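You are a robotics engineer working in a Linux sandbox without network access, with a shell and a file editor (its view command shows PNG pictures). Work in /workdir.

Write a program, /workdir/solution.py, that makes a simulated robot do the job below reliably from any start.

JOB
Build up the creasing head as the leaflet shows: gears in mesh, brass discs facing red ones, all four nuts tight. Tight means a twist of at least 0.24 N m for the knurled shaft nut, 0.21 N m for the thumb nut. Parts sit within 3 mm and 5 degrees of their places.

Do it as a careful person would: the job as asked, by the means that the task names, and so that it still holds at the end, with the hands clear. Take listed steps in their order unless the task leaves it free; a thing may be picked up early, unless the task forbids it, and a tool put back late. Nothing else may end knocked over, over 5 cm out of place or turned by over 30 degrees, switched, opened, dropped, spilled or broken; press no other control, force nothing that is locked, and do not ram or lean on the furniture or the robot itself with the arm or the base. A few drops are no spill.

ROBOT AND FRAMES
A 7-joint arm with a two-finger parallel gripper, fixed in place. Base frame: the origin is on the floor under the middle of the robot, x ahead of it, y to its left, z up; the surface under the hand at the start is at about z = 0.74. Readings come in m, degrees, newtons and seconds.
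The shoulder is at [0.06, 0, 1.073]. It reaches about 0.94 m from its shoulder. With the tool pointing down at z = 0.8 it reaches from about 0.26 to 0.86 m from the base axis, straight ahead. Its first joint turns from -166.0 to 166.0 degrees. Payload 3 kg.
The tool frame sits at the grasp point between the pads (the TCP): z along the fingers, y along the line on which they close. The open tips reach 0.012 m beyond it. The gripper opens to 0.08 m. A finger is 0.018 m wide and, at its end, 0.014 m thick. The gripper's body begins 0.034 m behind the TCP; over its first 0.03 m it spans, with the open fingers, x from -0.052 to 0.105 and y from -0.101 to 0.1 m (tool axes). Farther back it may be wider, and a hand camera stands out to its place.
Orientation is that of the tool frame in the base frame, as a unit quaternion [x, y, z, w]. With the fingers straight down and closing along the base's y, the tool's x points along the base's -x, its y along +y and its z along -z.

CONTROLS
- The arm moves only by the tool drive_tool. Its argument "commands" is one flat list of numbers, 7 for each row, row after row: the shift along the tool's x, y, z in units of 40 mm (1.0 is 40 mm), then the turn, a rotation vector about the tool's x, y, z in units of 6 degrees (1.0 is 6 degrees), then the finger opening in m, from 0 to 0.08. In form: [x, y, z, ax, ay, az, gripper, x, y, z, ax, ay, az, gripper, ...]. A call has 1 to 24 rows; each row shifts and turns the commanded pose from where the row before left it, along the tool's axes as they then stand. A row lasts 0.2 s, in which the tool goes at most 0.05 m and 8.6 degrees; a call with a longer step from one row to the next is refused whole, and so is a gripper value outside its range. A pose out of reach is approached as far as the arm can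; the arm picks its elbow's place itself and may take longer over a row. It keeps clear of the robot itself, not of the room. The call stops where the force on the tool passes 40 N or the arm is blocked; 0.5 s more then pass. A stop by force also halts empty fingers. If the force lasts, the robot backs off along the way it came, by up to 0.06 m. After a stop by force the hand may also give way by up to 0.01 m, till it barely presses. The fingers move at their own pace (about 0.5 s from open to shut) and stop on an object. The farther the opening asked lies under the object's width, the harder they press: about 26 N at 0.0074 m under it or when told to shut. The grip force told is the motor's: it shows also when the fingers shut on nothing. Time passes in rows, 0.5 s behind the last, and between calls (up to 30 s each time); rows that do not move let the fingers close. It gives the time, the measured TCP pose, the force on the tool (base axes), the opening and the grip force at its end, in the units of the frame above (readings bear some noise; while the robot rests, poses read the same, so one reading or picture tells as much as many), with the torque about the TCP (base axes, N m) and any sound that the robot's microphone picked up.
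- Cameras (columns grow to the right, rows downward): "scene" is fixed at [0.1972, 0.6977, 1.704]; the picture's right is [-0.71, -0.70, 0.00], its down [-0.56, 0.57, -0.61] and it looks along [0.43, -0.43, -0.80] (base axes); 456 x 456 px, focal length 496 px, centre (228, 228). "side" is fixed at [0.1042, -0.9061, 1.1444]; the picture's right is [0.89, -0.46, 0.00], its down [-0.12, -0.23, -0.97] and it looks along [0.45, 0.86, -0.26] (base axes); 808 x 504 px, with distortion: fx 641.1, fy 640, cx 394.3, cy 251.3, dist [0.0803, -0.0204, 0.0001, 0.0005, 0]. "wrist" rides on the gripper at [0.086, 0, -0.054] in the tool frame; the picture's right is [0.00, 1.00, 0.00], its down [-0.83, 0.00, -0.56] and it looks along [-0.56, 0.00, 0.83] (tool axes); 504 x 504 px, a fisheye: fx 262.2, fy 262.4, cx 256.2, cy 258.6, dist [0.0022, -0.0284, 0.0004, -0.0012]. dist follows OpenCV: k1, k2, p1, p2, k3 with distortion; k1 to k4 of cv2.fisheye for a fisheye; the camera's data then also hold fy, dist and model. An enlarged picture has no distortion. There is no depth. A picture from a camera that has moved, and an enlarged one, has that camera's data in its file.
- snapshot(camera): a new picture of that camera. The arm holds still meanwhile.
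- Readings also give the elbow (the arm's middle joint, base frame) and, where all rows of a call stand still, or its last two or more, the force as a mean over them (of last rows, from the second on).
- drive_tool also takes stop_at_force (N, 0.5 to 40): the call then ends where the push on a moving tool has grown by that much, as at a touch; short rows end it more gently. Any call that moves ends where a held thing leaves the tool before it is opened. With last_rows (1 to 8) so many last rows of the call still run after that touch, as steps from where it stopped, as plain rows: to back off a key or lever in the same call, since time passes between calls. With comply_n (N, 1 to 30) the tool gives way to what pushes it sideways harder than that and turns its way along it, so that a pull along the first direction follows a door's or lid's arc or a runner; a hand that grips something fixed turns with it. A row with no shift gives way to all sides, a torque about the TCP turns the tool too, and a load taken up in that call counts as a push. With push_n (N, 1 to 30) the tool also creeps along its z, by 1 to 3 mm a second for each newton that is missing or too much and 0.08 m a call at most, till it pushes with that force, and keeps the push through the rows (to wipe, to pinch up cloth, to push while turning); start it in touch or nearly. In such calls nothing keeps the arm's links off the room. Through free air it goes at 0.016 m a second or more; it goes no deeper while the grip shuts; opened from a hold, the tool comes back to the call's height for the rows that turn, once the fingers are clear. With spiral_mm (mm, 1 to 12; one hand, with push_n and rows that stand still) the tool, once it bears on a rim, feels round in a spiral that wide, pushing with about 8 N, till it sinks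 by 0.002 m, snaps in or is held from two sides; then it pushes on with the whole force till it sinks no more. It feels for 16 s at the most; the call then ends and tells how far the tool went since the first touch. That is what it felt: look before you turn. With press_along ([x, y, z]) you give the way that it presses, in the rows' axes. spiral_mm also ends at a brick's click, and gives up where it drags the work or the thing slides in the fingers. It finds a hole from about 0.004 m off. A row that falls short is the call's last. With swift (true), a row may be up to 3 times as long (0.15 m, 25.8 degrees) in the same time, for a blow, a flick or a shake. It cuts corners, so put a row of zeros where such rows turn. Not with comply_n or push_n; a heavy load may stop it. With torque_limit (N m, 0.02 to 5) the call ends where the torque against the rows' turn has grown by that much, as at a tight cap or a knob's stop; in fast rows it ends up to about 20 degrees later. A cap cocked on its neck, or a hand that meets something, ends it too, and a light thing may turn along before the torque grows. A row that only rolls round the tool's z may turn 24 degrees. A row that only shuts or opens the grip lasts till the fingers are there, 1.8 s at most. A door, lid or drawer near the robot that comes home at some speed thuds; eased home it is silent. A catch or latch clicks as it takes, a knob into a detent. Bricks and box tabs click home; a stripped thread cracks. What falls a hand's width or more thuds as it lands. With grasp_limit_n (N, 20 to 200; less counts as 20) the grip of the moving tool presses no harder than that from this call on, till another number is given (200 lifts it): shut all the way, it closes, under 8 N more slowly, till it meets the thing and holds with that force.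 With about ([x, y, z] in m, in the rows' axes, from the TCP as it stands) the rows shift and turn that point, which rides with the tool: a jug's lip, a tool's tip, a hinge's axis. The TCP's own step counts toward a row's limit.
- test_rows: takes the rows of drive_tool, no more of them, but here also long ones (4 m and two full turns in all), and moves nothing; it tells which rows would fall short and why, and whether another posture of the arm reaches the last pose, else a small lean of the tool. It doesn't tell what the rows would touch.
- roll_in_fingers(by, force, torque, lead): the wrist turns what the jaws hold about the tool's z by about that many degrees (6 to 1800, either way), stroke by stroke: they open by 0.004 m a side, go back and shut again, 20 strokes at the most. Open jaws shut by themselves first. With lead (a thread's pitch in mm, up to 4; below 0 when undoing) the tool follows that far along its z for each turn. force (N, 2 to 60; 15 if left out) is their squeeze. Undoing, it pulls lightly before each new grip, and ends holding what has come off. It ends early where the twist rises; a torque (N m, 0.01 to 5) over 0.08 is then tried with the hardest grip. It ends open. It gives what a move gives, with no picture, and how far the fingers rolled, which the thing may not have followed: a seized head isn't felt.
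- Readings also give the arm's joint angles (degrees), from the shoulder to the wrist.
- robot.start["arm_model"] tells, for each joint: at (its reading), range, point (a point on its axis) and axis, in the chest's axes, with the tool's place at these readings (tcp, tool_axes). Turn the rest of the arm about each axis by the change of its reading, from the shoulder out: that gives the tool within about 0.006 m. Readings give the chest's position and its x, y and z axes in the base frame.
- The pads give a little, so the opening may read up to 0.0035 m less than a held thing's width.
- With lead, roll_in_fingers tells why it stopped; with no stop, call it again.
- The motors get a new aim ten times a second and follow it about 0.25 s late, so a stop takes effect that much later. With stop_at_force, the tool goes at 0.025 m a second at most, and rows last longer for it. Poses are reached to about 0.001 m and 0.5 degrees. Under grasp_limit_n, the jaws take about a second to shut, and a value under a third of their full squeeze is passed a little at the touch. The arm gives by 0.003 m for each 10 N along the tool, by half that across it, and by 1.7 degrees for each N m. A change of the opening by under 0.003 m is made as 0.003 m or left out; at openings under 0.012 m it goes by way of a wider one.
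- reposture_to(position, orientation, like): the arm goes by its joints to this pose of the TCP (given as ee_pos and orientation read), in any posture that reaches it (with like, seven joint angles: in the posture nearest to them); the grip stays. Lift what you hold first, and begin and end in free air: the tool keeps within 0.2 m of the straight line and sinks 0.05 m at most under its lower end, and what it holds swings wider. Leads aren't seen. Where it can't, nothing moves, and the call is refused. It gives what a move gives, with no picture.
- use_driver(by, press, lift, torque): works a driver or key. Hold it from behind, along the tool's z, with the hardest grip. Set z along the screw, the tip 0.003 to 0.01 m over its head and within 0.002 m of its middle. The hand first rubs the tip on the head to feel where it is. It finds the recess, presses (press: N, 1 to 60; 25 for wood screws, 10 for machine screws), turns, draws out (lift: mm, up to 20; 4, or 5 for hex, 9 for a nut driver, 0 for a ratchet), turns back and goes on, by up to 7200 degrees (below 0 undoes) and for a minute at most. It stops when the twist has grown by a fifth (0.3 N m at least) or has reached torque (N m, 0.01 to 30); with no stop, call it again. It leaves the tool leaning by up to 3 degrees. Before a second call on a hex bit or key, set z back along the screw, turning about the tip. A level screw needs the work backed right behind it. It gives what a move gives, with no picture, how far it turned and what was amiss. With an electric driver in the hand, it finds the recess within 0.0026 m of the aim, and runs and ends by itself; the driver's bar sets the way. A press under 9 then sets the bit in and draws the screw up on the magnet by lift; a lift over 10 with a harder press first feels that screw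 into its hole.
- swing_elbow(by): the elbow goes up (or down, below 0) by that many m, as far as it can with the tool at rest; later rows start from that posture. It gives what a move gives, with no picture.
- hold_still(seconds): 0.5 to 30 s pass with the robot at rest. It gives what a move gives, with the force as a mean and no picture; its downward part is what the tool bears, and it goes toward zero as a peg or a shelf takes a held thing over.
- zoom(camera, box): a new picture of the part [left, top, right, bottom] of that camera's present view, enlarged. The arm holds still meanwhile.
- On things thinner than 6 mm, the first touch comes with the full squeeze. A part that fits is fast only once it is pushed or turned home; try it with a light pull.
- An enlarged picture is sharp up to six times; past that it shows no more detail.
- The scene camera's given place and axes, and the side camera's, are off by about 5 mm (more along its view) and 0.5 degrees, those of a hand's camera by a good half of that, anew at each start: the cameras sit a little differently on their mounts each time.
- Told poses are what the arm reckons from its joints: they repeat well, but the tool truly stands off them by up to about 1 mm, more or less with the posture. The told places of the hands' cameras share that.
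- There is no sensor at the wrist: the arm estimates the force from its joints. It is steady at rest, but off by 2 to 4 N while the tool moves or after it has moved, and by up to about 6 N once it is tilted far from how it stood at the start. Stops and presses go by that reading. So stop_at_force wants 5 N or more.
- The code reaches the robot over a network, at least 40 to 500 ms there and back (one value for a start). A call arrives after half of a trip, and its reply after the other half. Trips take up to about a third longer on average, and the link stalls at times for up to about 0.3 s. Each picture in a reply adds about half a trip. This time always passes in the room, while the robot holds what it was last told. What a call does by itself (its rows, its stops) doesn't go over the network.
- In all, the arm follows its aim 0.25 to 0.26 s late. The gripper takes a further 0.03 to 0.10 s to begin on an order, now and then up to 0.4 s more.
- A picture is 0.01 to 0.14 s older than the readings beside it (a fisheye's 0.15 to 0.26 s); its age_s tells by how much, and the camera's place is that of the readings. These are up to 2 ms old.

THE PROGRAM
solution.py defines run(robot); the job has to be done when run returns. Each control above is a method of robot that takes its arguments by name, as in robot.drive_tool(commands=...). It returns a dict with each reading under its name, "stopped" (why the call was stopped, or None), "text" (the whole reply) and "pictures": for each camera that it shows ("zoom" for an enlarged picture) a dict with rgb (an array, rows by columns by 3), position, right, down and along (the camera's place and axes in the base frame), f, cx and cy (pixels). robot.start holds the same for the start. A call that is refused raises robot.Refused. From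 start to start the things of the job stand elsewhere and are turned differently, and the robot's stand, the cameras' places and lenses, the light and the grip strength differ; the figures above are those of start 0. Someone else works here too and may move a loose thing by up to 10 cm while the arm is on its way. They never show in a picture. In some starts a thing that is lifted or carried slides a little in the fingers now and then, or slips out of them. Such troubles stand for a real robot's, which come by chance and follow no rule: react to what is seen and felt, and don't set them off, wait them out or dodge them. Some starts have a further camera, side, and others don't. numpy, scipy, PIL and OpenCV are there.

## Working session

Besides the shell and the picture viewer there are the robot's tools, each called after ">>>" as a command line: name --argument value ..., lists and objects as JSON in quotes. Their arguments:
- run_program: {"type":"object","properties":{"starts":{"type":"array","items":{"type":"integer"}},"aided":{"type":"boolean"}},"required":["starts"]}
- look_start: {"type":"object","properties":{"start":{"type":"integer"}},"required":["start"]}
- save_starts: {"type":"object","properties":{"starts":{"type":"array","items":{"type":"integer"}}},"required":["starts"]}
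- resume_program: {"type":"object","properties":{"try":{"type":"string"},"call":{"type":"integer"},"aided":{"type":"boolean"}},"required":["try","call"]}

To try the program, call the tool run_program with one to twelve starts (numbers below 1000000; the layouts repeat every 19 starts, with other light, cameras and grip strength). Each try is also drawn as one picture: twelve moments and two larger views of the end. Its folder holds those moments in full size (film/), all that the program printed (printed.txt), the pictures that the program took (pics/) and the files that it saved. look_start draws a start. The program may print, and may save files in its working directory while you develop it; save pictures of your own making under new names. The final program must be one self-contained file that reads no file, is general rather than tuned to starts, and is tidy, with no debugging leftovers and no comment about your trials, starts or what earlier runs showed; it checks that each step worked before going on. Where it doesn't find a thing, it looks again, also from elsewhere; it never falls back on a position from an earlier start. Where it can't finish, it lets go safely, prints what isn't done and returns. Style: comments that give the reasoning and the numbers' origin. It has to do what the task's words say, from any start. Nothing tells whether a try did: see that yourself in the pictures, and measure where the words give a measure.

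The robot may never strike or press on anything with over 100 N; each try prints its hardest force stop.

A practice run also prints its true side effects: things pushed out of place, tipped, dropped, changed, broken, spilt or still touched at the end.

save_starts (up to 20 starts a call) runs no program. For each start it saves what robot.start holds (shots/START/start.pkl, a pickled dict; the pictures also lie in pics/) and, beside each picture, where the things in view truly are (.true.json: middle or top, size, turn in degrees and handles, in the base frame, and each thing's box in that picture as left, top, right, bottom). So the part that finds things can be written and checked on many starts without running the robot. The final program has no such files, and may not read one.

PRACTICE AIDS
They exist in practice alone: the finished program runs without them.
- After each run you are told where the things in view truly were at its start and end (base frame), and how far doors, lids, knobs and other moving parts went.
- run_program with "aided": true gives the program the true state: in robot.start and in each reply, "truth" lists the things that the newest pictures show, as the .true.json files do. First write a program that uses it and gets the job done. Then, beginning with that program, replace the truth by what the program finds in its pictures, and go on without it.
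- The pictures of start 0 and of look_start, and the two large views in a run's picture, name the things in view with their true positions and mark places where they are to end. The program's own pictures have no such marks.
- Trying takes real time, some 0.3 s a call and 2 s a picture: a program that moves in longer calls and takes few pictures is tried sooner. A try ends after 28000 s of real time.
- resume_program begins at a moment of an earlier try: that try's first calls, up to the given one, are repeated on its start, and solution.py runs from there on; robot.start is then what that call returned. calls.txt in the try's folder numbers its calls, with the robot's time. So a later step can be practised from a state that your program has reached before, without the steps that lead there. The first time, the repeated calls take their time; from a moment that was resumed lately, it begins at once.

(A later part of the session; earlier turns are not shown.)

View /workdir/v/a.png

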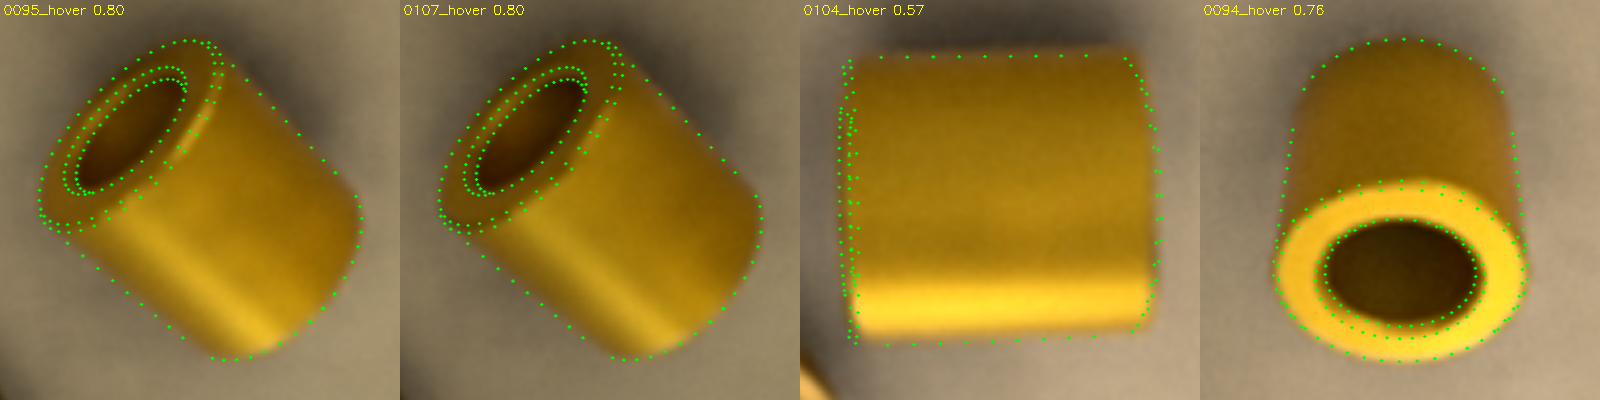

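```bash
cd /workdir && ls && wc -l src/*.py && cat mk.sh && cat src/dev.py src/z_dev.py
```

```text
__pycache__
cal.pkl
devlib.py
ed.py
fits.py
lib.py
lib0.py
mk.sh
mont.py
old
parts.pkl
pics
runs
shots
slips.py
solution.py
src
src_bak1
start0
summ.py
surv
t_base.py
t_body.py
t_cal.py
t_col.py
t_det.py
t_drag.py
t_feas.py
t_feas2.py
t_fing.py
t_fit.py
t_ins.py
t_leaf.py
t_leaf2.py
t_leaf3.py
t_plot.py
t_probe.py
t_prof.py
t_spot.py
t_sw.py
t_x.py
tools.py
tr.py
tw.py
v
    90 src/a_view.py
   113 src/b_edges.py
    86 src/c_body.py
   274 src/d_things.py
    28 src/dev.py
   269 src/e_bench.py
   149 src/f_arm.py
   128 src/g_shapes.py
    65 src/h_base.py
   658 src/i_job.py
    95 src/z_dev.py
  1955 total
#!/bin/bash
# usage: mk.sh 'extra python lines'
cd /workdir; cat src/[a-i]_*.py src/dev.py src/z_dev.py > solution.py; echo "$1" >> solution.py; python3 -m py_compile solution.py && echo ok

class Trace:
    def __init__(s, robot):
        s._r = robot; s.start = robot.start; s.Refused = robot.Refused; s.n = 0; s.log = []; s.f = open('trace.txt', 'w'); s.t0=time.time()
        s.last = robot.start
    def __getattr__(s, name):
        def call(**kw):
            import pickle
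            try:
                r = getattr(s._r, name)(**kw)
            except s.Refused as e:
                s.f.write(f'REFUSED {name} {e}\n'); s.f.flush(); raise
            s.n += 1
            if 'ee_pos' in r: s.last = r
            rec = {k: v for k, v in r.items() if k not in ('pictures',)}
            s.log.append((s.n, name, kw, rec, {k: s.last[k] for k in ('ee_pos', 'orientation', 'joint angles', 'gripper_width')}))
            a = {k: (v if k != 'commands' else len(v)//7) for k, v in kw.items()}
            line = f'{s.n} [{time.time()-s.t0:.0f}] {name} {a}'
            if 'ee_pos' in r:
                line += ' ' + ' '.join(f'{r[k]}' for k in ('clock', 'ee_pos', 'orientation', 'contact_force', 'torque', 'gripper_width', 'grip_force', 'joint angles', 'stopped'))
                line += ' ' + str({k: v for k, v in r.items() if k not in ('clock', 'ee_pos', 'orientation', 'contact_force', 'torque', 'gripper_width', 'grip_force', 'joint angles', 'stopped', 'text', 'pictures', 'truth', 'elbow', 'chest position', 'chest axes', "joints allow a turn about the tool's z of")})
            elif name == 'test_rows': line += ' ' + r['text']
            s.f.write(line + '\n'); s.f.flush()
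            return r
        return call
    def save(s):
        import pickle
        pickle.dump(s.log, open('trace.pkl', 'wb'))


# ================================================================= DEV
import pickle, os, traceback
KINDS={k.name:k for k in RINGS+(BAR,)}
def dump(job,step,robot):
    b=job.bench; a=job.arm
    st={k:v for k,v in a.robot.start.items() if k!='pictures'}; st['pictures']={'wrist':a.lens}
    d=dict(step=step,call=robot.n,start=st,mount=a.mount,seats=a.seats,seat=a.seat,opening=a.opening,place=a.place,axes=a.axes,base=(b.base.origin,b.base.yaw),leaflet=b.leaflet and (b.leaflet.origin,b.leaflet.yaw),
           parts=[(p.kind.name,p.place,p.doubt,p.yaw,p.lean) for p in b.parts],stack=b.stack,bridged=b.bridged,bare=b.bare,
           job={k:v for k,v in job.__dict__.items() if k not in('arm','bench','held','grasp','dragged','dropped')})
    pickle.dump(d,open(f'state{step}.pkl','wb'))
def restore(robot,path):
    d=pickle.load(open(path,'rb')); now=robot.start; robot.start=d['start']; robot.n=d['call']
    job=Job(robot); a=job.arm; a.reading=now; a.mount=d['mount']; a.seats=d['seats']; a.seat=d['seat']; a.opening=d['opening']; a.place=d['place']; a.axes=d['axes']
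    b=job.bench=Bench(Base(*d['base']),a.shoulder); b.leaflet=d['leaflet'] and Frame(*d['leaflet']); b.parts=[Part(KINDS[n],*r) for n,*r in d['parts']]
    b.stack=d['stack']; b.bridged=d['bridged']; b.bare=d['bare']; job.__dict__.update(d['job'])
    return job,d['step']
LOG=open('log.txt','w'); ROBOT=None
def log(*a):
    LOG.write(f'[{ROBOT.n} {ROBOT.last.get("clock",0):.0f}s] '+' '.join(str(x) for x in a)+'\n'); LOG.flush()
def mm(v): return np.round(np.array(v)*1000,1).tolist()
_locate=locate
def locate(view,kind,place,axes,shifts,turns,hides=None,frame=None):
    import inspect
    s=_locate(view,kind,place,axes,shifts,turns,hides,frame); who=inspect.stack()[1].function
    if frame is None:
        log('  ',who,kind.name,f'share {s.share:.2f}',mm(s.shift),s.turns[1:].round(1).tolist())
        keep(who,view,kind,s.place,s.axes,s.share,dict(guess=place,gaxes=axes))
    return s
def keep(who,view,kind,place,axes,share,more):
    os.makedirs('fits',exist_ok=True)
    pickle.dump(dict(picture=view.picture,eye=view.eye,axes=view.axes,kind=kind.name,place=place,paxes=axes,share=share,who=who,tool=JOB.arm.hand,table=JOB.table,**more),open(f'fits/{ROBOT.n:04d}_{who}.pkl','wb'))
_fallen=locate_fallen
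def locate_fallen(view,kind,middle,table,hides):
    t=time.time(); p,share=_fallen(view,kind,middle,table,hides); A=turn('z',p.yaw)@turn('y',p.lean); c=p.place+p.height/2*UP
    if A[:,2]@(c-view.eye)>0: A=A*[1,-1,-1]
    log('  FALLEN',kind.name,f'share {share:.2f}',mm(JOB.base.local(p.place)),f'yaw {p.yaw-JOB.base.yaw:.0f} lean {p.lean:.0f} {time.time()-t:.0f}s')
    keep('zfallen',view,kind,c-kind.height/2*A[:,2],A,share,dict(middle=middle))
    return p,share
def wrapm(cls,name,fmt):
    f=getattr(cls,name)
    def g(self,*a,**k):
        r=f(self,*a,**k); log(name,fmt(self,a,r)); return r
    setattr(cls,name,g)
def gtxt(j,g,room): return 'NONE' if g is None else f'yaw {g.yaw-j.base.yaw:.0f} tilt {g.tilt} op {g.opening*1000:.0f} lift {g.lift*1000:.0f} aside {g.aside*1000:.0f} swing {g.swing:.0f} room {room*1000:.1f}'
wrapm(Job,'choose',lambda j,a,r:f'{r[0].kind.name} at {mm(j.base.local(r[0].place)[:2])} doubt {r[0].doubt*1000:.1f} {gtxt(j,r[1],r[2])}')
wrapm(Job,'take',lambda j,a,r:f'width {j.arm.width} grip {j.arm.reading["grip_force"]} z {j.arm.reading["ee_pos"][2]} F {j.arm.force} swivel {j.arm.swivel:.0f}')
wrapm(Job,'set_down',lambda j,a,r:f'{mm(j.base.local(j.bench.parts[-1].place)[:2])} z {j.arm.reading["ee_pos"][2]}')
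wrapm(Job,'feel_table',lambda j,a,r:f'{r:.4f} was {j.table:.4f} F {j.arm.force}')
wrapm(Job,'survey',lambda j,a,r:f'base {mm(j.base.origin)} {j.base.yaw:.2f} mount {mm(j.arm.mount)} parts '+' '.join(f'{k.name.split()[-2]}:{sum(p.kind is k for p in j.bench.parts)}' for k in KINDS.values()))
wrapm(Job,'start_nut',lambda j,a,r:f'underside {j.underside-j.table:.4f}')
wrapm(Job,'drag',lambda j,a,r:f'{a[0].kind.name} by {mm(a[1][-1][1]@j.base.axes)} now '+str([mm(j.base.local(p.place)[:2]) for p in j.bench.parts if p.kind is a[0].kind]))
wrapm(Job,'roll_gear',lambda j,a,r:str(a))
wrapm(Job,'get_at',lambda j,a,r:f'{a[0].kind.name} {gtxt(j,a[1],a[2])}')
wrapm(Job,'run_down',lambda j,a,r:f'z {j.arm.place[2]:.4f} yaw {j.arm.yaw:.0f} underside {j.underside-j.table:.4f}')
wrapm(Job,'tighten',lambda j,a,r:f'{r:.2f} yaw {j.arm.yaw:.0f}')
wrapm(Job,'find_dropped',lambda j,a,r:'')
wrapm(Job,'search',lambda j,a,r:a[0].name)
wrapm(Job,'let_go',lambda j,a,r:f'z {j.arm.reading["ee_pos"][2]} yaw {j.arm.yaw-j.base.yaw:.1f}')
_print=print
def print(*a): _print(*a); log('PRINT',*a)
_attempt=Job.attempt
def run(robot):
    global ROBOT,JOB
    robot=ROBOT=Trace(robot); t0=time.time(); k=0
    try:
        if RESUME: JOB,first=restore(robot,RESUME)
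        else:
            JOB=Job(robot); JOB.attempt(JOB.survey); first=FIRST
        job=JOB
        if HOOK: HOOK(job)
        try:
            for k,(name,*call) in enumerate(job.steps()):
                if k<first or k in SKIP: continue
                if k>=LAST: break
                dump(job,k,robot); log(f'== {k} {name}')
                if ABSENT and call[0]==job.put_ring and k%ABSENT==0:
                    log('absent:'); job.behold(call[1],job.base.at(0,call[2]*SHAFT_Y,job.bench.stack[call[2]]))
                job.attempt(*call)
            else: k+=1
            dump(job,k,robot)
        except (Stuck,robot.Refused) as e: print('STUCK',k,e)
        job.withdraw(); _print('done',k,f'sim {robot.last["clock"]:.0f}s real {time.time()-t0:.0f}s')
    except Exception as e:
        _print(traceback.format_exc()[-700:]); log(traceback.format_exc())
    robot.save()
def juggle(job,kinds,n):
    for k in range(n):
        kind=kinds[k%len(kinds)]
        def once():
            job.fetch(kind); job.travel(job.base.at(-0.1,0,0),job.base.yaw+90); job.inspect(); job.set_down()
        try: job.attempt(once)
        except Stuck as e: print('STUCK',e); break
HOOK=None; RESUME=None; LAST=99; FIRST=1; SKIP=(); ABSENT=0
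```

```bash
cd /workdir && cat src/a_view.py src/b_edges.py src/c_body.py
```

```text
import time
from contextlib import suppress
from copy import copy
from dataclasses import dataclass, replace
from itertools import product, takewhile

import cv2
import numpy as np
from scipy.ndimage import gaussian_filter1d
from scipy.spatial.transform import Rotation

MM = 0.001
UP = np.array([0.0, 0.0, 1.0])


def unit(v):
    return v / np.maximum(np.linalg.norm(v, axis=-1, keepdims=True), 1e-12)


def cross(a, b):
    """Many times quicker than numpy's for one pair of vectors."""
    return np.array([a[1] * b[2] - a[2] * b[1], a[2] * b[0] - a[0] * b[2], a[0] * b[1] - a[1] * b[0]])


def turn(axis, degrees):
    return Rotation.from_euler(axis, degrees, degrees=True).as_matrix()


def wrap(degrees, period=360.0):
    return (degrees + period / 2) % period - period / 2


class View:
    """A picture with its camera. `mount` corrects the told pose: a shift and a
    rotation vector, both in the camera's own axes."""

    def __init__(self, picture, mount=None):
        self.picture = picture
        self.rgb = np.asarray(picture["rgb"], np.float32)
        self.focal = np.array([picture["f"], picture.get("fy", picture["f"])], float)
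        # Pixel k spans k..k+1 in the told figures, but OpenCV puts its middle at k.
        self.centre = np.array([picture["cx"], picture["cy"]], float) - 0.5
        self.model = picture.get("model")
        self.dist = np.asarray(picture.get("dist", np.zeros(5)), float)
        told = np.array([picture["right"], picture["down"], picture["along"]], float)
        self.told_axes = Rotation.from_matrix(told).as_matrix()
        self.told_eye = np.array(picture["position"], float)
        self.set_mount(np.zeros(6) if mount is None else mount)

    def set_mount(self, mount):
        self.eye = self.told_eye + mount[:3] @ self.told_axes
        self.axes = Rotation.from_rotvec(mount[3:]).as_matrix() @ self.told_axes

    def project(self, points):
        """Pixels of points in the base frame; far outside for what the lens can't see."""
        q = (np.asarray(points, float) - self.eye) @ self.axes.T
        k = self.dist
        if self.model == "fisheye":
            off = np.maximum(np.hypot(q[..., 0], q[..., 1]), 1e-9)
            angle = np.arctan2(off, q[..., 2])
            a2 = angle ** 2
            gain = angle * (1 + a2 * (k[0] + a2 * (k[1] + a2 * (k[2] + a2 * k[3])))) / off
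            seen = angle < 1.08
        else:
            gain = 1 / np.maximum(q[..., 2], 1e-6)
            r2 = np.minimum((q[..., 0] ** 2 + q[..., 1] ** 2) * gain ** 2, 9.0)
            seen = r2 < (2.0 if self.model else 9.0)
            gain = gain * (1 + r2 * (k[0] + r2 * k[1]))
        return np.where(seen[..., None], q[..., :2] * gain[..., None] * self.focal + self.centre, -1e4)

    def holds(self, pixels, margin=1.0):
        size = np.array(self.rgb.shape[1::-1]) - 1
        return np.all((pixels >= margin) & (pixels <= size - margin), axis=-1)

    def sample(self, pixels):
        grid = np.asarray(pixels, np.float32)
        grid = grid[None] if grid.ndim == 2 else grid
        colours = cv2.remap(self.rgb, grid, None, cv2.INTER_LINEAR, borderMode=cv2.BORDER_REPLICATE)
        return colours.reshape(np.shape(pixels)[:-1] + (3,))

    def colours(self, points):
        """The colours at points in the base frame, and which of them are in the picture."""
        pixels = self.project(points)
        return self.sample(pixels), self.holds(pixels)


def tint(rgb):
    """Log red/green, log blue/green and log brightness: light and colour cast only shift these."""
    log = np.log(np.maximum(rgb, 0) + 6.0)
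    return np.stack([log[..., 0] - log[..., 1], log[..., 2] - log[..., 1], log.mean(-1)], -1)


# ---------------------------------------------------------------- fitting outlines
# An outline is a list of (points, tangents, outward, key): sample points on an edge, the
# edge's direction, the way out of the body, and the RGB direction in which the colour
# should change on the way out (None: any change counts).

BRIGHTER = np.ones(3) / np.sqrt(3)
LESS_RED = np.array([-0.9, 0.3, 0.3])


def segment(start, end, outward, key=None, count=8):
    start, end = np.asarray(start, float), np.asarray(end, float)
    points = start + np.linspace(0.12, 0.88, count)[:, None] * (end - start)
    return points, np.tile(unit(end - start), (count, 1)), np.tile(outward, (count, 1)), key


def arc(middle, radius, angles, key=None, axes=np.eye(3)):
    """Part of a circle round the z of `axes`; a negative radius is the rim of a hole."""
    cos, sin = np.cos(angles)[:, None], np.sin(angles)[:, None]
    radial = cos * axes[:, 0] + sin * axes[:, 1]
    return middle + abs(radius) * radial, cos * axes[:, 1] - sin * axes[:, 0], np.sign(radius) * radial, key


def flanks(foot, radius, low, high, eye, key=None, count=12):
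    """The two lines where an upright cylinder ends as seen from `eye`."""
    towards = (eye - foot) * [1, 1, 0]
    sine = min(radius / np.linalg.norm(towards), 0.95)
    towards = unit(towards)
    lines = []
    for side in (-1, 1):
        out = sine * towards + side * np.sqrt(1 - sine ** 2) * np.cross(UP, towards)
        lines.append(segment(foot + radius * out + low * UP, foot + radius * out + high * UP, out, key, count))
    return lines


def in_picture(view, outline):
    """Each sample's pixel, the outward normal there, and its colour key."""
    points, tangents, outward = (np.concatenate([edge[k] for edge in outline]) for k in range(3))
    keys = np.concatenate([np.broadcast_to(np.zeros(3) if edge[3] is None else edge[3], edge[0].shape)
                           for edge in outline])
    pixels = view.project(points)
    along = unit(view.project(points + 1e-4 * tangents) - pixels)
    normals = np.stack([along[:, 1], -along[:, 0]], 1)
    normals *= np.sign(np.sum(normals * (view.project(points + 1e-4 * outward) - pixels), 1))[:, None]
    return pixels, normals, keys


def edge_profiles(view, pixels, normals, keys, reach):
    """How sharply the colour changes at each offset (px) along each normal."""
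    offsets = np.arange(-np.ceil(reach) - 1, np.ceil(reach) + 1.25, 0.5)
    line = pixels[:, None] + offsets[:, None] * normals[:, None]
    across = np.stack([-normals[:, 1], normals[:, 0]], 1)[:, None]
    rgb = sum(view.sample(line + shift * across) for shift in (-1, 0, 1)) / 3
    slope = gaussian_filter1d(rgb, 2.0, axis=1, order=1, mode="nearest")
    keyed = np.einsum("nok,nk->no", slope, keys)
    return offsets, np.where(keys.any(1)[:, None], np.maximum(keyed, 0), np.linalg.norm(slope, axis=2))


def find_edges(view, outline, reach):
    """The pixels of the picture's edges nearest the outline, their normals and weights."""
    pixels, normals, keys = in_picture(view, outline)
    offsets, strength = edge_profiles(view, pixels, normals, keys, reach)
    inner = strength[:, 1:-1]
    peaks = (inner > strength[:, :-2]) & (inner >= strength[:, 2:])
    best = np.argmax(inner * peaks * np.exp(-(offsets[1:-1] / reach) ** 2), 1)
    row = np.arange(len(best))
    left, top, right = (strength[row, best + k] for k in range(3))
    offset = offsets[best + 1] + 0.25 * (left - right) / np.minimum(left - 2 * top + right, -1e-6)
    # The grain makes slopes of about 0.5 grey levels a step; from 3 on an edge counts fully.
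    weight = np.clip((top - 0.5) / 2.5, 0, 1) * peaks[row, best] * view.holds(pixels, 3)
    return pixels + np.clip(offset, -reach, reach)[:, None] * normals, normals, weight


def edge_scores(view, points, normals, blur):
    """For each row of points, how well the picture has edges there that run the right way.
    Faint edges count nearly as much as strong ones."""
    blur = max(blur, 1.0)
    smooth, pixels = cv2.GaussianBlur(view.rgb, (0, 0), blur), np.float32(view.project(points))
    dx, dy = (cv2.remap(cv2.Sobel(smooth, -1, *order, scale=blur / 8), pixels, None, cv2.INTER_LINEAR)
              for order in ((1, 0), (0, 1)))
    x, y = np.float32(normals.T[..., None])
    across, along = np.linalg.norm(dx * x + dy * y, axis=-1), np.linalg.norm(dy * x - dx * y, axis=-1)
    return np.mean((across - along) / (across + along + 8), 1)


def fit_outlines(model, guess, spread, reaches):
    """Moves the parameters till the outlines of model(parameters), a list of (view, outline),
    lie on the pictures' edges. `spread` is how far each may be expected off its guess.
    Gives the parameters and, for each view, which samples found their edge."""
    guess, spread = np.asarray(guess, float), np.asarray(spread, float)
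    scaled = np.zeros(len(guess))

    def misses(values):
        return np.concatenate([
            np.sum((view.project(np.concatenate([edge[0] for edge in outline])) - target) * normals, 1)
            for (view, outline), (target, normals, _) in zip(model(guess + spread * values), found)])

    for reach in reaches:
        found = [find_edges(view, outline, reach) for view, outline in model(guess + spread * scaled)]
        trust = np.concatenate([weight for _, _, weight in found])
        miss = misses(scaled)
        slopes = np.stack([(misses(scaled + 1e-3 * row) - miss) / 1e-3 for row in np.eye(len(guess))], 1)
        slopes[trust == 0] = 0
        step = np.zeros(len(guess))
        for _ in range(8):
            # Edges of other things are outliers: their weight falls off with the miss.
            weight = trust / (1 + ((miss + slopes @ step) / (0.3 * reach)) ** 2) ** 2
            normal = (slopes.T * weight) @ slopes + np.eye(len(guess))
            step = np.linalg.solve(normal, -(slopes.T * weight) @ miss - scaled)
        scaled += step
    hits = (np.abs(misses(scaled)) < 0.6 * reaches[-1]) & (trust > 0.2)
    return guess + spread * scaled, np.split(hits, np.cumsum([len(f[2]) for f in found])[:-1])


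# ---------------------------------------------------------------- the robot's body
def facing(yaw, tilt=0.0):
    """Tool axes with the fingers down. At yaw 0 the hand's camera is on the robot's side; the
    tilt turns about the closing line, so the pads stay upright, and lifts the camera."""
    return turn("z", yaw) @ np.diag([-1.0, 1.0, -1.0]) @ turn("y", tilt)


# Boxes (x from, x to, y from, y to, z from, z to, radius of the edges along z) in mm, measured
# in pictures of the arm. HAND is in the tool's axes. WRIST and FOREARM have their origin where
# joints 5 and 6 cross, z along joint 6, and x towards the tool's axis or along the forearm.
HAND = MM * np.array([
    (-21, 21, -101, 101, -55, -34, 0), (-27, 27, -102, 102, -80, -55, 0),
    (-32, 32, -103, 103, -106, -80, 0), (-52, -25, -16, 16, -82, -38, 0),
    (72, 107, -14, 14, -83, -46, 0), (20, 90, -5, 5, -98, -64, 0),
    (-44, 44, -44, 44, -290, -105, 44), (-34, 34, -88, 0, -148, -105, 12),
    (-14, 14, 0, 104, -127, -100, 0)])
WRIST = MM * np.array([(-50, 100, -50, 50, -45, 45, 50), (10, 60, 0, 57, -44, 44, 0)])
FOREARM = MM * np.array([(-50, 50, -50, 50, 40, 90, 50), (-47, 47, -47, 47, 90, 131, 47),
                         (-230, 0, -40, 40, 45, 128, 0), (-400, -150, -56, 56, -56, 90, 0)])
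FINGER = MM * np.array([(-9, 9, 0, 14, -6, 12, 0), (-10, 10, 0, 20, -16, -6, 0),
                        (-11, 11, 4, 27, -34, -16, 0)])
OPEN = 0.08
FINGERTIP = OPEN / 2 + 7 * MM   # from the TCP to the middle of an open finger's end
TIP_LENGTH = 13.3 * MM     # shut fingers touch the table with the TCP this far above it
TIP_GAP = 1.2 * MM         # kept over the table, as poses are reached to about 1 mm
# The links' lengths in robot.start["arm_model"].
UPPER_ARM, LOWER_ARM, ELBOW_OFFSET, WRIST_OFFSET, TOOL_LENGTH = 0.316, 0.384, 0.0825, 0.088, 0.207
LONGEST_REACH = 0.714      # shoulder to wrist; at 0.719 the arm is straight and loses its elbow


def posture(shoulder, place, axes, swivel):
    """The frames of wrist and forearm, or None if out of reach. The swivel is how many degrees
    the elbow stands off its highest place, round the line from shoulder to wrist."""
    upper, lower = np.hypot(UPPER_ARM, ELBOW_OFFSET), np.hypot(LOWER_ARM, ELBOW_OFFSET)
    z = axes[:, 2]
    hub = place - TOOL_LENGTH * z
    forearm = unit(hub - shoulder)
    ahead = unit(forearm * [1, 1, 0])
    for _ in range(6):
        # Joint 7 stands on the far side of the wrist, also where the forearm hangs straight down.
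        out = forearm - (forearm @ z) * z
        out = unit(np.sign(out @ ahead) * out + 0.02 * (ahead - (ahead @ z) * z))
        wrist = hub - WRIST_OFFSET * out
        reach = np.linalg.norm(wrist - shoulder)
        line = (wrist - shoulder) / reach
        dip = np.arccos(min((lower ** 2 + reach ** 2 - upper ** 2) / (2 * lower * reach), 1.0))
        dip += np.arctan2(ELBOW_OFFSET, LOWER_ARM)
        up = unit(UP - line[2] * line)
        elbow = np.cos(np.radians(swivel)) * up + np.sin(np.radians(swivel)) * cross(line, up)
        forearm = np.cos(dip) * line - np.sin(dip) * elbow
    # Joint 7 cannot stand between 119 and 151 degrees; 8 more are kept free on each side.
    roll = np.degrees(np.arctan2(out @ axes[:, 1], -out @ axes[:, 0]))
    # Joint 6 bends back by 35 degrees at the most.
    if not 0.22 < reach < LONGEST_REACH or out @ ahead < 0.5 or 111 < roll < 159 or out @ forearm < -0.45:
        return None
    pin = cross(out, z)
    return [(wrist, np.stack([x, cross(pin, x), pin], 1)) for x in (out, forearm)]


def fingers(opening):
    boxes = FINGER + np.array([0, 0, 1, 1, 0, 0, 0]) * opening / 2
    mirrored = boxes.copy()
    mirrored[:, 2:4] = -boxes[:, 3:1:-1]
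    return np.concatenate([boxes, mirrored])


def gap(boxes, origin, axes, points):
    """The least distance from the boxes to the points; below 0 if one is inside."""
    low, high, radius, far = boxes[:, :6:2], boxes[:, 1:6:2], boxes[:, 6], 0.03
    points = (points - origin) @ axes
    points = points[np.all((points > low.min(0) - far) & (points < high.max(0) + far), 1)]
    if not len(points):
        return far
    over = np.abs(points[:, None] - (high + low) / 2) - (high - low) / 2
    x, y = over[..., 0] + radius, over[..., 1] + radius
    flat = np.hypot(np.maximum(x, 0), np.maximum(y, 0)) + np.minimum(np.maximum(x, y), 0) - radius
    z = over[..., 2]
    return np.min(np.hypot(np.maximum(flat, 0), np.maximum(z, 0)) + np.minimum(np.maximum(flat, z), 0))


def lowest(boxes, origin, axes):
    """The height of the boxes' lowest corner."""
    ends = boxes[:, :6].reshape(-1, 3, 2) * axes[2][:, None]
    return origin[2] + ends.min(2).sum(1).min()
```

```bash
cd /workdir && cat src/d_things.py
```

```text
# ---------------------------------------------------------------- the things of the job
class Kind:
    """A kind of part. `colour` bounds its tint, less the table's: from, to for each channel.
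    `wall` is its outside from the underside up, as (radius, height) in mm."""

    def __init__(self, name, colour, wall, bore):
        self.name, self.colour, self.bore = name, colour, bore * MM
        self.radius, self.height = np.max(wall, 0) * MM
        self.profile = wall + [(bore + 1, wall[-1][1]), (bore, wall[-1][1] - 1)]


def drum(radius, height, chamfer, *between):
    return [(radius - chamfer, 0), (radius, chamfer), *between, (radius, height - chamfer), (radius - chamfer, height)]


# Sizes and tints as measured in the hand camera's pictures. Shadows change the first two
# channels by under 0.05, so they pass for none of these.
GEAR = Kind("drive gear", (-0.25, 0.03, 0.11, 0.42, -1.5, 0.9), [(27.5, 0), (27.5, 12)], 8.3)
BLUE = Kind("short blue spacer", (-2, -0.15, 0.38, 2, -3, 2), drum(14, 12, 0.6), 8.3)
YELLOW = Kind("long yellow spacer", (-0.05, 0.4, -3, -0.55, -3, 2), drum(14, 28, 0.6), 8.3)
GREEN = Kind("medium green spacer", (-2, -0.3, -2, -0.12, -3, 2), drum(14, 20, 0.6), 8.3)
BRASS = Kind("brass disc", (-0.03, 0.4, -1.1, -0.22, -3, 2), drum(22, 14, 0.5, (22, 5), (24.4, 7.3), (22, 9)), 8.3)
RED = Kind("red disc", (0.45, 3, -0.3, 0.5, -3, 2), drum(24.4, 14, 0.5, (24.4, 4.5), (21.5, 7), (24.4, 9.5)), 8.3)
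SHAFT_NUT = Kind("shaft nut", (-0.2, 0.03, 0.05, 0.4, -1.0, 1.0), drum(16.9, 14, 1), 6.1)
THUMB_NUT = Kind("thumb nut", (-0.3, 0.08, 0.07, 0.5, -4, -0.45), drum(13.9, 14, 1), 4.3)
BAR = Kind("bridge bar", (-0.7, -0.2, -0.1, 0.25, -3, 2), [(15, 0), (15, 12)], 5)
TOOTH, TOOTH_FLANK, GEAR_GROOVE = 18.0, MM * np.array([(22.3, 2.1), (27.5, 0.65)]), 19.5 * MM
BAR_HOLES = MM * np.array([(-92, 6), (-25, 6), (25, 6), (92, 6)])
RINGS = (GEAR, BLUE, YELLOW, GREEN, BRASS, RED, SHAFT_NUT, THUMB_NUT)
BAR_HALF = 110 * MM
PAPER, LEAFLET_HALF, LEAFLET_HEIGHT, LEAFLET_LEAN = (-0.12, 0.06, 0.06, 0.3, -0.05, 1.0), 0.215, 0.31, np.radians(30)

# The base, in its own frame: y along the row of uprights towards the yellow label, x away
# from the labels, z up from the table.
PLATE_HALF, PLATE_RIM, PLATE_TOP = MM * np.array([50.1, 115.1]), 12.5 * MM, 15.3 * MM
TAB_HALF, TAB_TOP = MM * np.array([11, 138]), 8 * MM
LABEL_X, LABEL_Y = MM * np.array([-46.15, -33.85]), MM * np.array([6.85, 43.2])
WASHER_RADIUS, WASHER_RIM, WASHER_TOP, STACK_TOP = 14 * MM, 18.1 * MM, 20 * MM, 134 * MM
SHAFT_Y, SHAFT_RADIUS, SHAFT_TIP, SHAFT_TOP = 25 * MM, 8 * MM, 3.5 * MM, 174 * MM
POST_Y, POST_RADIUS, POST_TOP = 92 * MM, 8.7 * MM, 158.8 * MM
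STUD_RADIUS, STUD_TIP, STUD_TOP = 4 * MM, 2.8 * MM, 186 * MM


@dataclass(eq=False)
class Part:
    """A loose part: the middle of its underside, and how far off that may be. `yaw` is the bar's
    direction, or the way in which a fallen ring's axis leans by `lean` degrees."""
    kind: Kind
    place: np.ndarray
    doubt: float
    yaw: float = 0.0
    lean: float = 0.0

    @property
    def height(self):
        return max(self.kind.height, 2 * self.kind.radius * np.sin(np.radians(self.lean)))


class Frame:
    """A place on the table and a direction."""

    def __init__(self, origin, yaw):
        self.origin, self.yaw, self.axes = np.array(origin, float), yaw, turn("z", yaw)

    def at(self, x, y, z):
        return self.origin + np.stack(np.broadcast_arrays(x, y, z), -1) @ self.axes.T

    def local(self, points):
        return (points - self.origin) @ self.axes


class Base(Frame):
    def hides(self, eye, points, stack_top, plate):
        """Which points are behind the uprights as seen from `eye`, or in line with the plate."""
        eye, points = self.local(eye), self.local(points)
        rays = points - eye
        hidden = np.zeros(points.shape[:-1], bool)
        for z in (0.0, PLATE_TOP) if plate else ():
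            foot = np.abs(eye + rays * ((z - eye[2]) / rays[..., 2:]))[..., :2] - 2 * MM
            hidden |= np.all(foot < PLATE_HALF, -1) | np.all(foot < TAB_HALF, -1)
        columns = [(POST_Y, POST_RADIUS + 1 * MM, STUD_TOP), (SHAFT_Y, SHAFT_RADIUS, SHAFT_TOP),
                   (SHAFT_Y, RED.radius + 1 * MM, stack_top)]
        flat = rays[..., :2]
        for y, radius, top in columns:
            for side in (-1, 1):
                offset = np.array([0, side * y]) - eye[:2]
                share = flat @ offset / np.maximum(np.sum(flat ** 2, -1), 1e-9)
                share = np.clip(share, (top - eye[2]) / rays[..., 2], 1)
                hidden |= np.linalg.norm(flat * share[..., None] - offset, axis=-1) < radius + 2 * MM
        return hidden


def floor_grid(x, y, z):
    gx, gy = np.meshgrid(x, y, indexing="ij")
    return np.stack([gx, gy, np.full_like(gx, z)], -1)


def hand_hides(eye, points, place, axes, opening):
    """Which points the palm or a finger covers in the hand camera's picture."""
    eye, rays = (eye - place) @ axes, (points - eye) @ axes
    back = np.maximum(-rays[..., 0], 1e-6)
    hidden = eye[2] + rays[..., 2] * (eye[0] - 23 * MM) / back < -30 * MM
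    for x in np.linspace(-12, 12, 5) * MM:
        y, z = (eye[k] + rays[..., k] * (eye[0] - x) / back for k in (1, 2))
        outside = np.abs(y) - opening / 2
        hidden |= (z < 14 * MM) & (outside > -5 * MM) & (outside < np.clip(24 * MM - z, 17 * MM, 31 * MM))
    return hidden


def likeness(colour, tints):
    """0 to 1: how well the tints lie within the colour's bounds, with soft borders."""
    low, high = np.array(colour[::2], np.float32), np.array(colour[1::2], np.float32)
    inside = np.minimum(tints - low, high - tints) / np.float32([0.06, 0.06, 0.3])
    return np.clip(inside.min(-1) + 0.5, 0, 1)


def annulus(inner, outer, step):
    reach = np.arange(-np.ceil(outer / step), np.ceil(outer / step) + 1) * step
    radius = np.hypot(*np.meshgrid(reach, reach))
    return np.clip(np.minimum(radius - inner, outer - radius) / step + 0.5, 0, 1)


class Plan:
    """A picture redrawn as seen from straight above, in tints less the table's own."""
    STEP = 2 * MM
    LEVEL = 7 * MM      # half the height of most parts: there they show in place from any side

    def __init__(self, view, middle, half, hides):
        self.view = view
        span = np.arange(-half, half, self.STEP)
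        self.grid = floor_grid(middle[0] + span, middle[1] + span, middle[2] + self.LEVEL)
        rgb, seen = view.colours(self.grid)
        rays = unit(self.grid - view.eye)
        self.seen = seen & (rays @ view.axes[2] > 0.56) & (rays[..., 2] < -0.36) & ~hides(self.grid)
        self.tints = cv2.GaussianBlur(tint(rgb), (0, 0), 0.6)
        # The table fills most of the picture below the hand; its light varies from place to place.
        steep = self.seen & (rays[..., 2] < -0.7)
        self.usual = usual = np.median(self.tints[steep if steep.any() else self.seen], 0)
        table = np.float32(self.seen & self.like_table(self.tints - usual, 0.07))
        share = cv2.blur(table, (61, 61))[..., None]
        self.tints -= (cv2.blur(self.tints * table[..., None], (61, 61)) + 0.01 * usual) / (share + 0.01)
        self.table = self.seen & self.like_table(self.tints, 0.06)

    @staticmethod
    def like_table(tints, slack):
        return np.all(np.abs(tints[..., :2]) < slack, -1) & (np.abs(tints[..., 2]) < 0.7)

    def at(self, points):
        """Which of the points are in view, and which of them are bare table."""
        cells = np.rint((points - self.grid[0, 0])[..., :2] / self.STEP).astype(int)
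        inside = np.all((cells >= 0) & (cells < len(self.grid)), -1)
        cells = tuple(np.moveaxis(cells * inside[..., None], -1, 0))
        return self.seen[cells] & inside, self.table[cells] & inside

    def mean(self, values, kernel, window=np.s_[:, :]):
        """The mean over the kernel's seen cells, and their share."""
        seen, kernel = np.float32(self.seen[window]), np.float32(kernel / kernel.sum())
        share = cv2.filter2D(seen, -1, kernel, borderType=cv2.BORDER_CONSTANT)
        total = cv2.filter2D(values[window] * seen, -1, kernel, borderType=cv2.BORDER_CONSTANT)
        return total / np.maximum(share, 0.05), share

    def match(self, kind, like, cell):
        """Slides the ring's outline, drawn out as its height shows from here, round a cell.
        Gives the best score and the ring's place."""
        slant = (self.grid[cell] - self.view.eye)[:2] / (self.view.eye[2] - self.grid[cell][2])
        foot, top = -self.LEVEL * slant, (kind.height - self.LEVEL) * slant
        size = int((kind.radius + np.linalg.norm(top)) / self.STEP) + 6
        offsets = floor_grid(*[np.arange(-size, size + 1) * self.STEP] * 2, 0.0)[..., :2]
        share = np.clip((offsets - foot) @ (top - foot) / max(np.sum((top - foot) ** 2), 1e-9), 0, 1)
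        out = np.linalg.norm(offsets - foot - share[..., None] * (top - foot), axis=-1) - kind.radius
        body = (out < -2 * MM) & (np.linalg.norm(offsets - top, axis=-1) > kind.bore + 1 * MM)
        rim = (out > 2 * MM) & (out < 7 * MM)
        window = tuple(slice(max(c - size - 10, 0), c + size + 11) for c in cell)
        inner, seen = self.mean(like, body, window)
        outer, seen_rim = self.mean(self.table, rim, window)
        score = inner * outer * np.clip(seen / 0.8, 0, 1) * np.clip(seen_rim / 0.6, 0, 1)
        score = cv2.GaussianBlur(score, (0, 0), 0.8)
        score *= np.linalg.norm(self.grid[window] - self.grid[cell], axis=-1) < 20 * MM
        best = np.unravel_index(np.argmax(score), score.shape)
        return score[best], self.grid[window][best] - self.LEVEL * UP

    def doubt(self, place, score):
        """About how far off a place found in this picture is: a pixel's span, more if it fits badly."""
        ray = place - self.view.eye
        return (ray @ ray / -ray[2] / self.view.focal[0] + 0.5 * MM) / score ** 2

    def patches(self, kind):
        """How like the kind each cell is, and the cells where a patch of about its size stands out."""
        like = likeness(kind.colour, self.tints)
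        inner, share = self.mean(like, annulus(kind.bore, 0.9 * kind.radius, self.STEP))
        outer, _ = self.mean(like, annulus(kind.radius + 2 * MM, kind.radius + 8 * MM, self.STEP))
        rough = cv2.GaussianBlur((inner - outer) * np.clip(share / 0.7, 0, 1), (0, 0), 0.8)
        cells = np.argwhere((rough == cv2.dilate(rough, np.ones((15, 15)))) & (rough > 0.35))
        return like, sorted(map(tuple, cells), key=lambda cell: -rough[cell])

    def rings(self):
        """The rings in view: patches of a kind's colour and outline, with bare table round them."""
        found = []
        for kind in RINGS:
            like, cells = self.patches(kind)
            for cell in cells:
                score, place = self.match(kind, like, cell)
                if score > 0.6:
                    found.append(Part(kind, place, self.doubt(place, score)))
        return distinct(found)

    def bars(self):
        """The bar, if all of it is in view."""
        like = np.uint8((likeness(BAR.colour, self.tints) > 0.5) & self.seen)
        count, labels, stats, _ = cv2.connectedComponentsWithStats(like)
        found = []
        for label in np.flatnonzero(stats[1:count, 4] * self.STEP ** 2 > 0.8 * BAR_HALF * 2 * BAR.radius) + 1:
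            points = self.grid[labels == label]
            middle = points.mean(0)
            along, across = np.linalg.svd(points - middle, full_matrices=False)[2][:2]
            ends, sides = (np.percentile((points - middle) @ way, [0.3, 99.7]) for way in (along, across))
            if abs(np.ptp(ends) - 2 * BAR_HALF - 5 * MM) < 15 * MM and np.ptp(sides) < 55 * MM:
                place = middle + ends.mean() * along - self.LEVEL * UP
                found.append(Part(BAR, place, self.doubt(place, 0.8), np.degrees(np.arctan2(along[1], along[0]))))
        return found


def distinct(parts):
    """Of parts found at one place, the surest."""
    kept = []
    for part in sorted(parts, key=lambda part: part.doubt):
        if all(np.linalg.norm(part.place - other.place) > 0.7 * (part.kind.radius + other.kind.radius)
               for other in kept):
            kept.append(part)
    return kept


def on_leaflet(along, up):
    """Points on the leaflet's face, in its own frame: an A3 sheet that leans back by 30 degrees."""
    along, up = np.broadcast_arrays(along, up)
    return np.stack([up * np.sin(LEAFLET_LEAN), along, up * np.cos(LEAFLET_LEAN)], -1).reshape(-1, 3)


def leaflet_hides(leaflet, eye, points):
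    """Which points lie under the leaflet and its stand, or behind it, with 12 mm to spare."""
    x, y, _ = np.moveaxis(leaflet.local(points), -1, 0)
    face = leaflet.axes @ turn("y", np.degrees(LEAFLET_LEAN))
    eye, rays = (eye - leaflet.origin) @ face, (points - eye) @ face
    share = -eye[0] / np.where(np.abs(rays[..., :1]) > 1e-9, rays[..., :1], 1e-9)
    _, along, up = np.moveaxis(eye + share * rays, -1, 0)
    half = LEAFLET_HALF + 12 * MM
    behind = (np.abs(along) < half) & (up < LEAFLET_HEIGHT + 12 * MM) & (np.abs(share[..., 0] - 0.5) < 0.5)
    return behind | (x > 0) & (np.abs(y) < half)


def find_leaflet(plans, base):
    """The leaflet's frame, or None: where white paper lies just inside its edges and not outside."""
    def border(inset):
        half, low = LEAFLET_HALF - inset, np.linspace(0.02, 0.18, 7)
        return np.concatenate([on_leaflet(np.linspace(-half, half, 14), inset),
                               on_leaflet(-half, low), on_leaflet(half, low)])

    strips = np.concatenate([border(inset * MM) for inset in (4, 12, -4, -12)])
    best, score = np.array([0.2, 0.0, 0.0]), 0.0
    for span, step in (((0.12, 0.51, 24), (0.012, 0.015, 4)), ((0.012, 0.021, 4), (0.003, 0.003, 1))):
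        tries = np.stack(np.meshgrid(*[np.arange(-s, s + d / 2, d) for s, d in zip(span, step)]), -1)
        tries = tries.reshape(-1, 3) + best
        points = base.at(*tries.T[:2], 0)[:, None] + strips @ turn("z", base.yaw + tries[:, 2:]).swapaxes(1, 2)
        white, count = np.zeros(points.shape[:2]), np.zeros(points.shape[:2])
        for plan in plans:
            rgb, seen = plan.view.colours(points)
            white += seen * likeness(PAPER, tint(rgb) - plan.usual)
            count += seen
        inside, outside = np.split(white / np.maximum(count, 1), 2, 1)
        scores = inside.mean(1) - outside.mean(1)
        best, score = tries[np.argmax(scores)], scores.max()
    return Frame(base.at(*best[:2], 0), base.yaw + best[2]) if score > 0.3 else None
```

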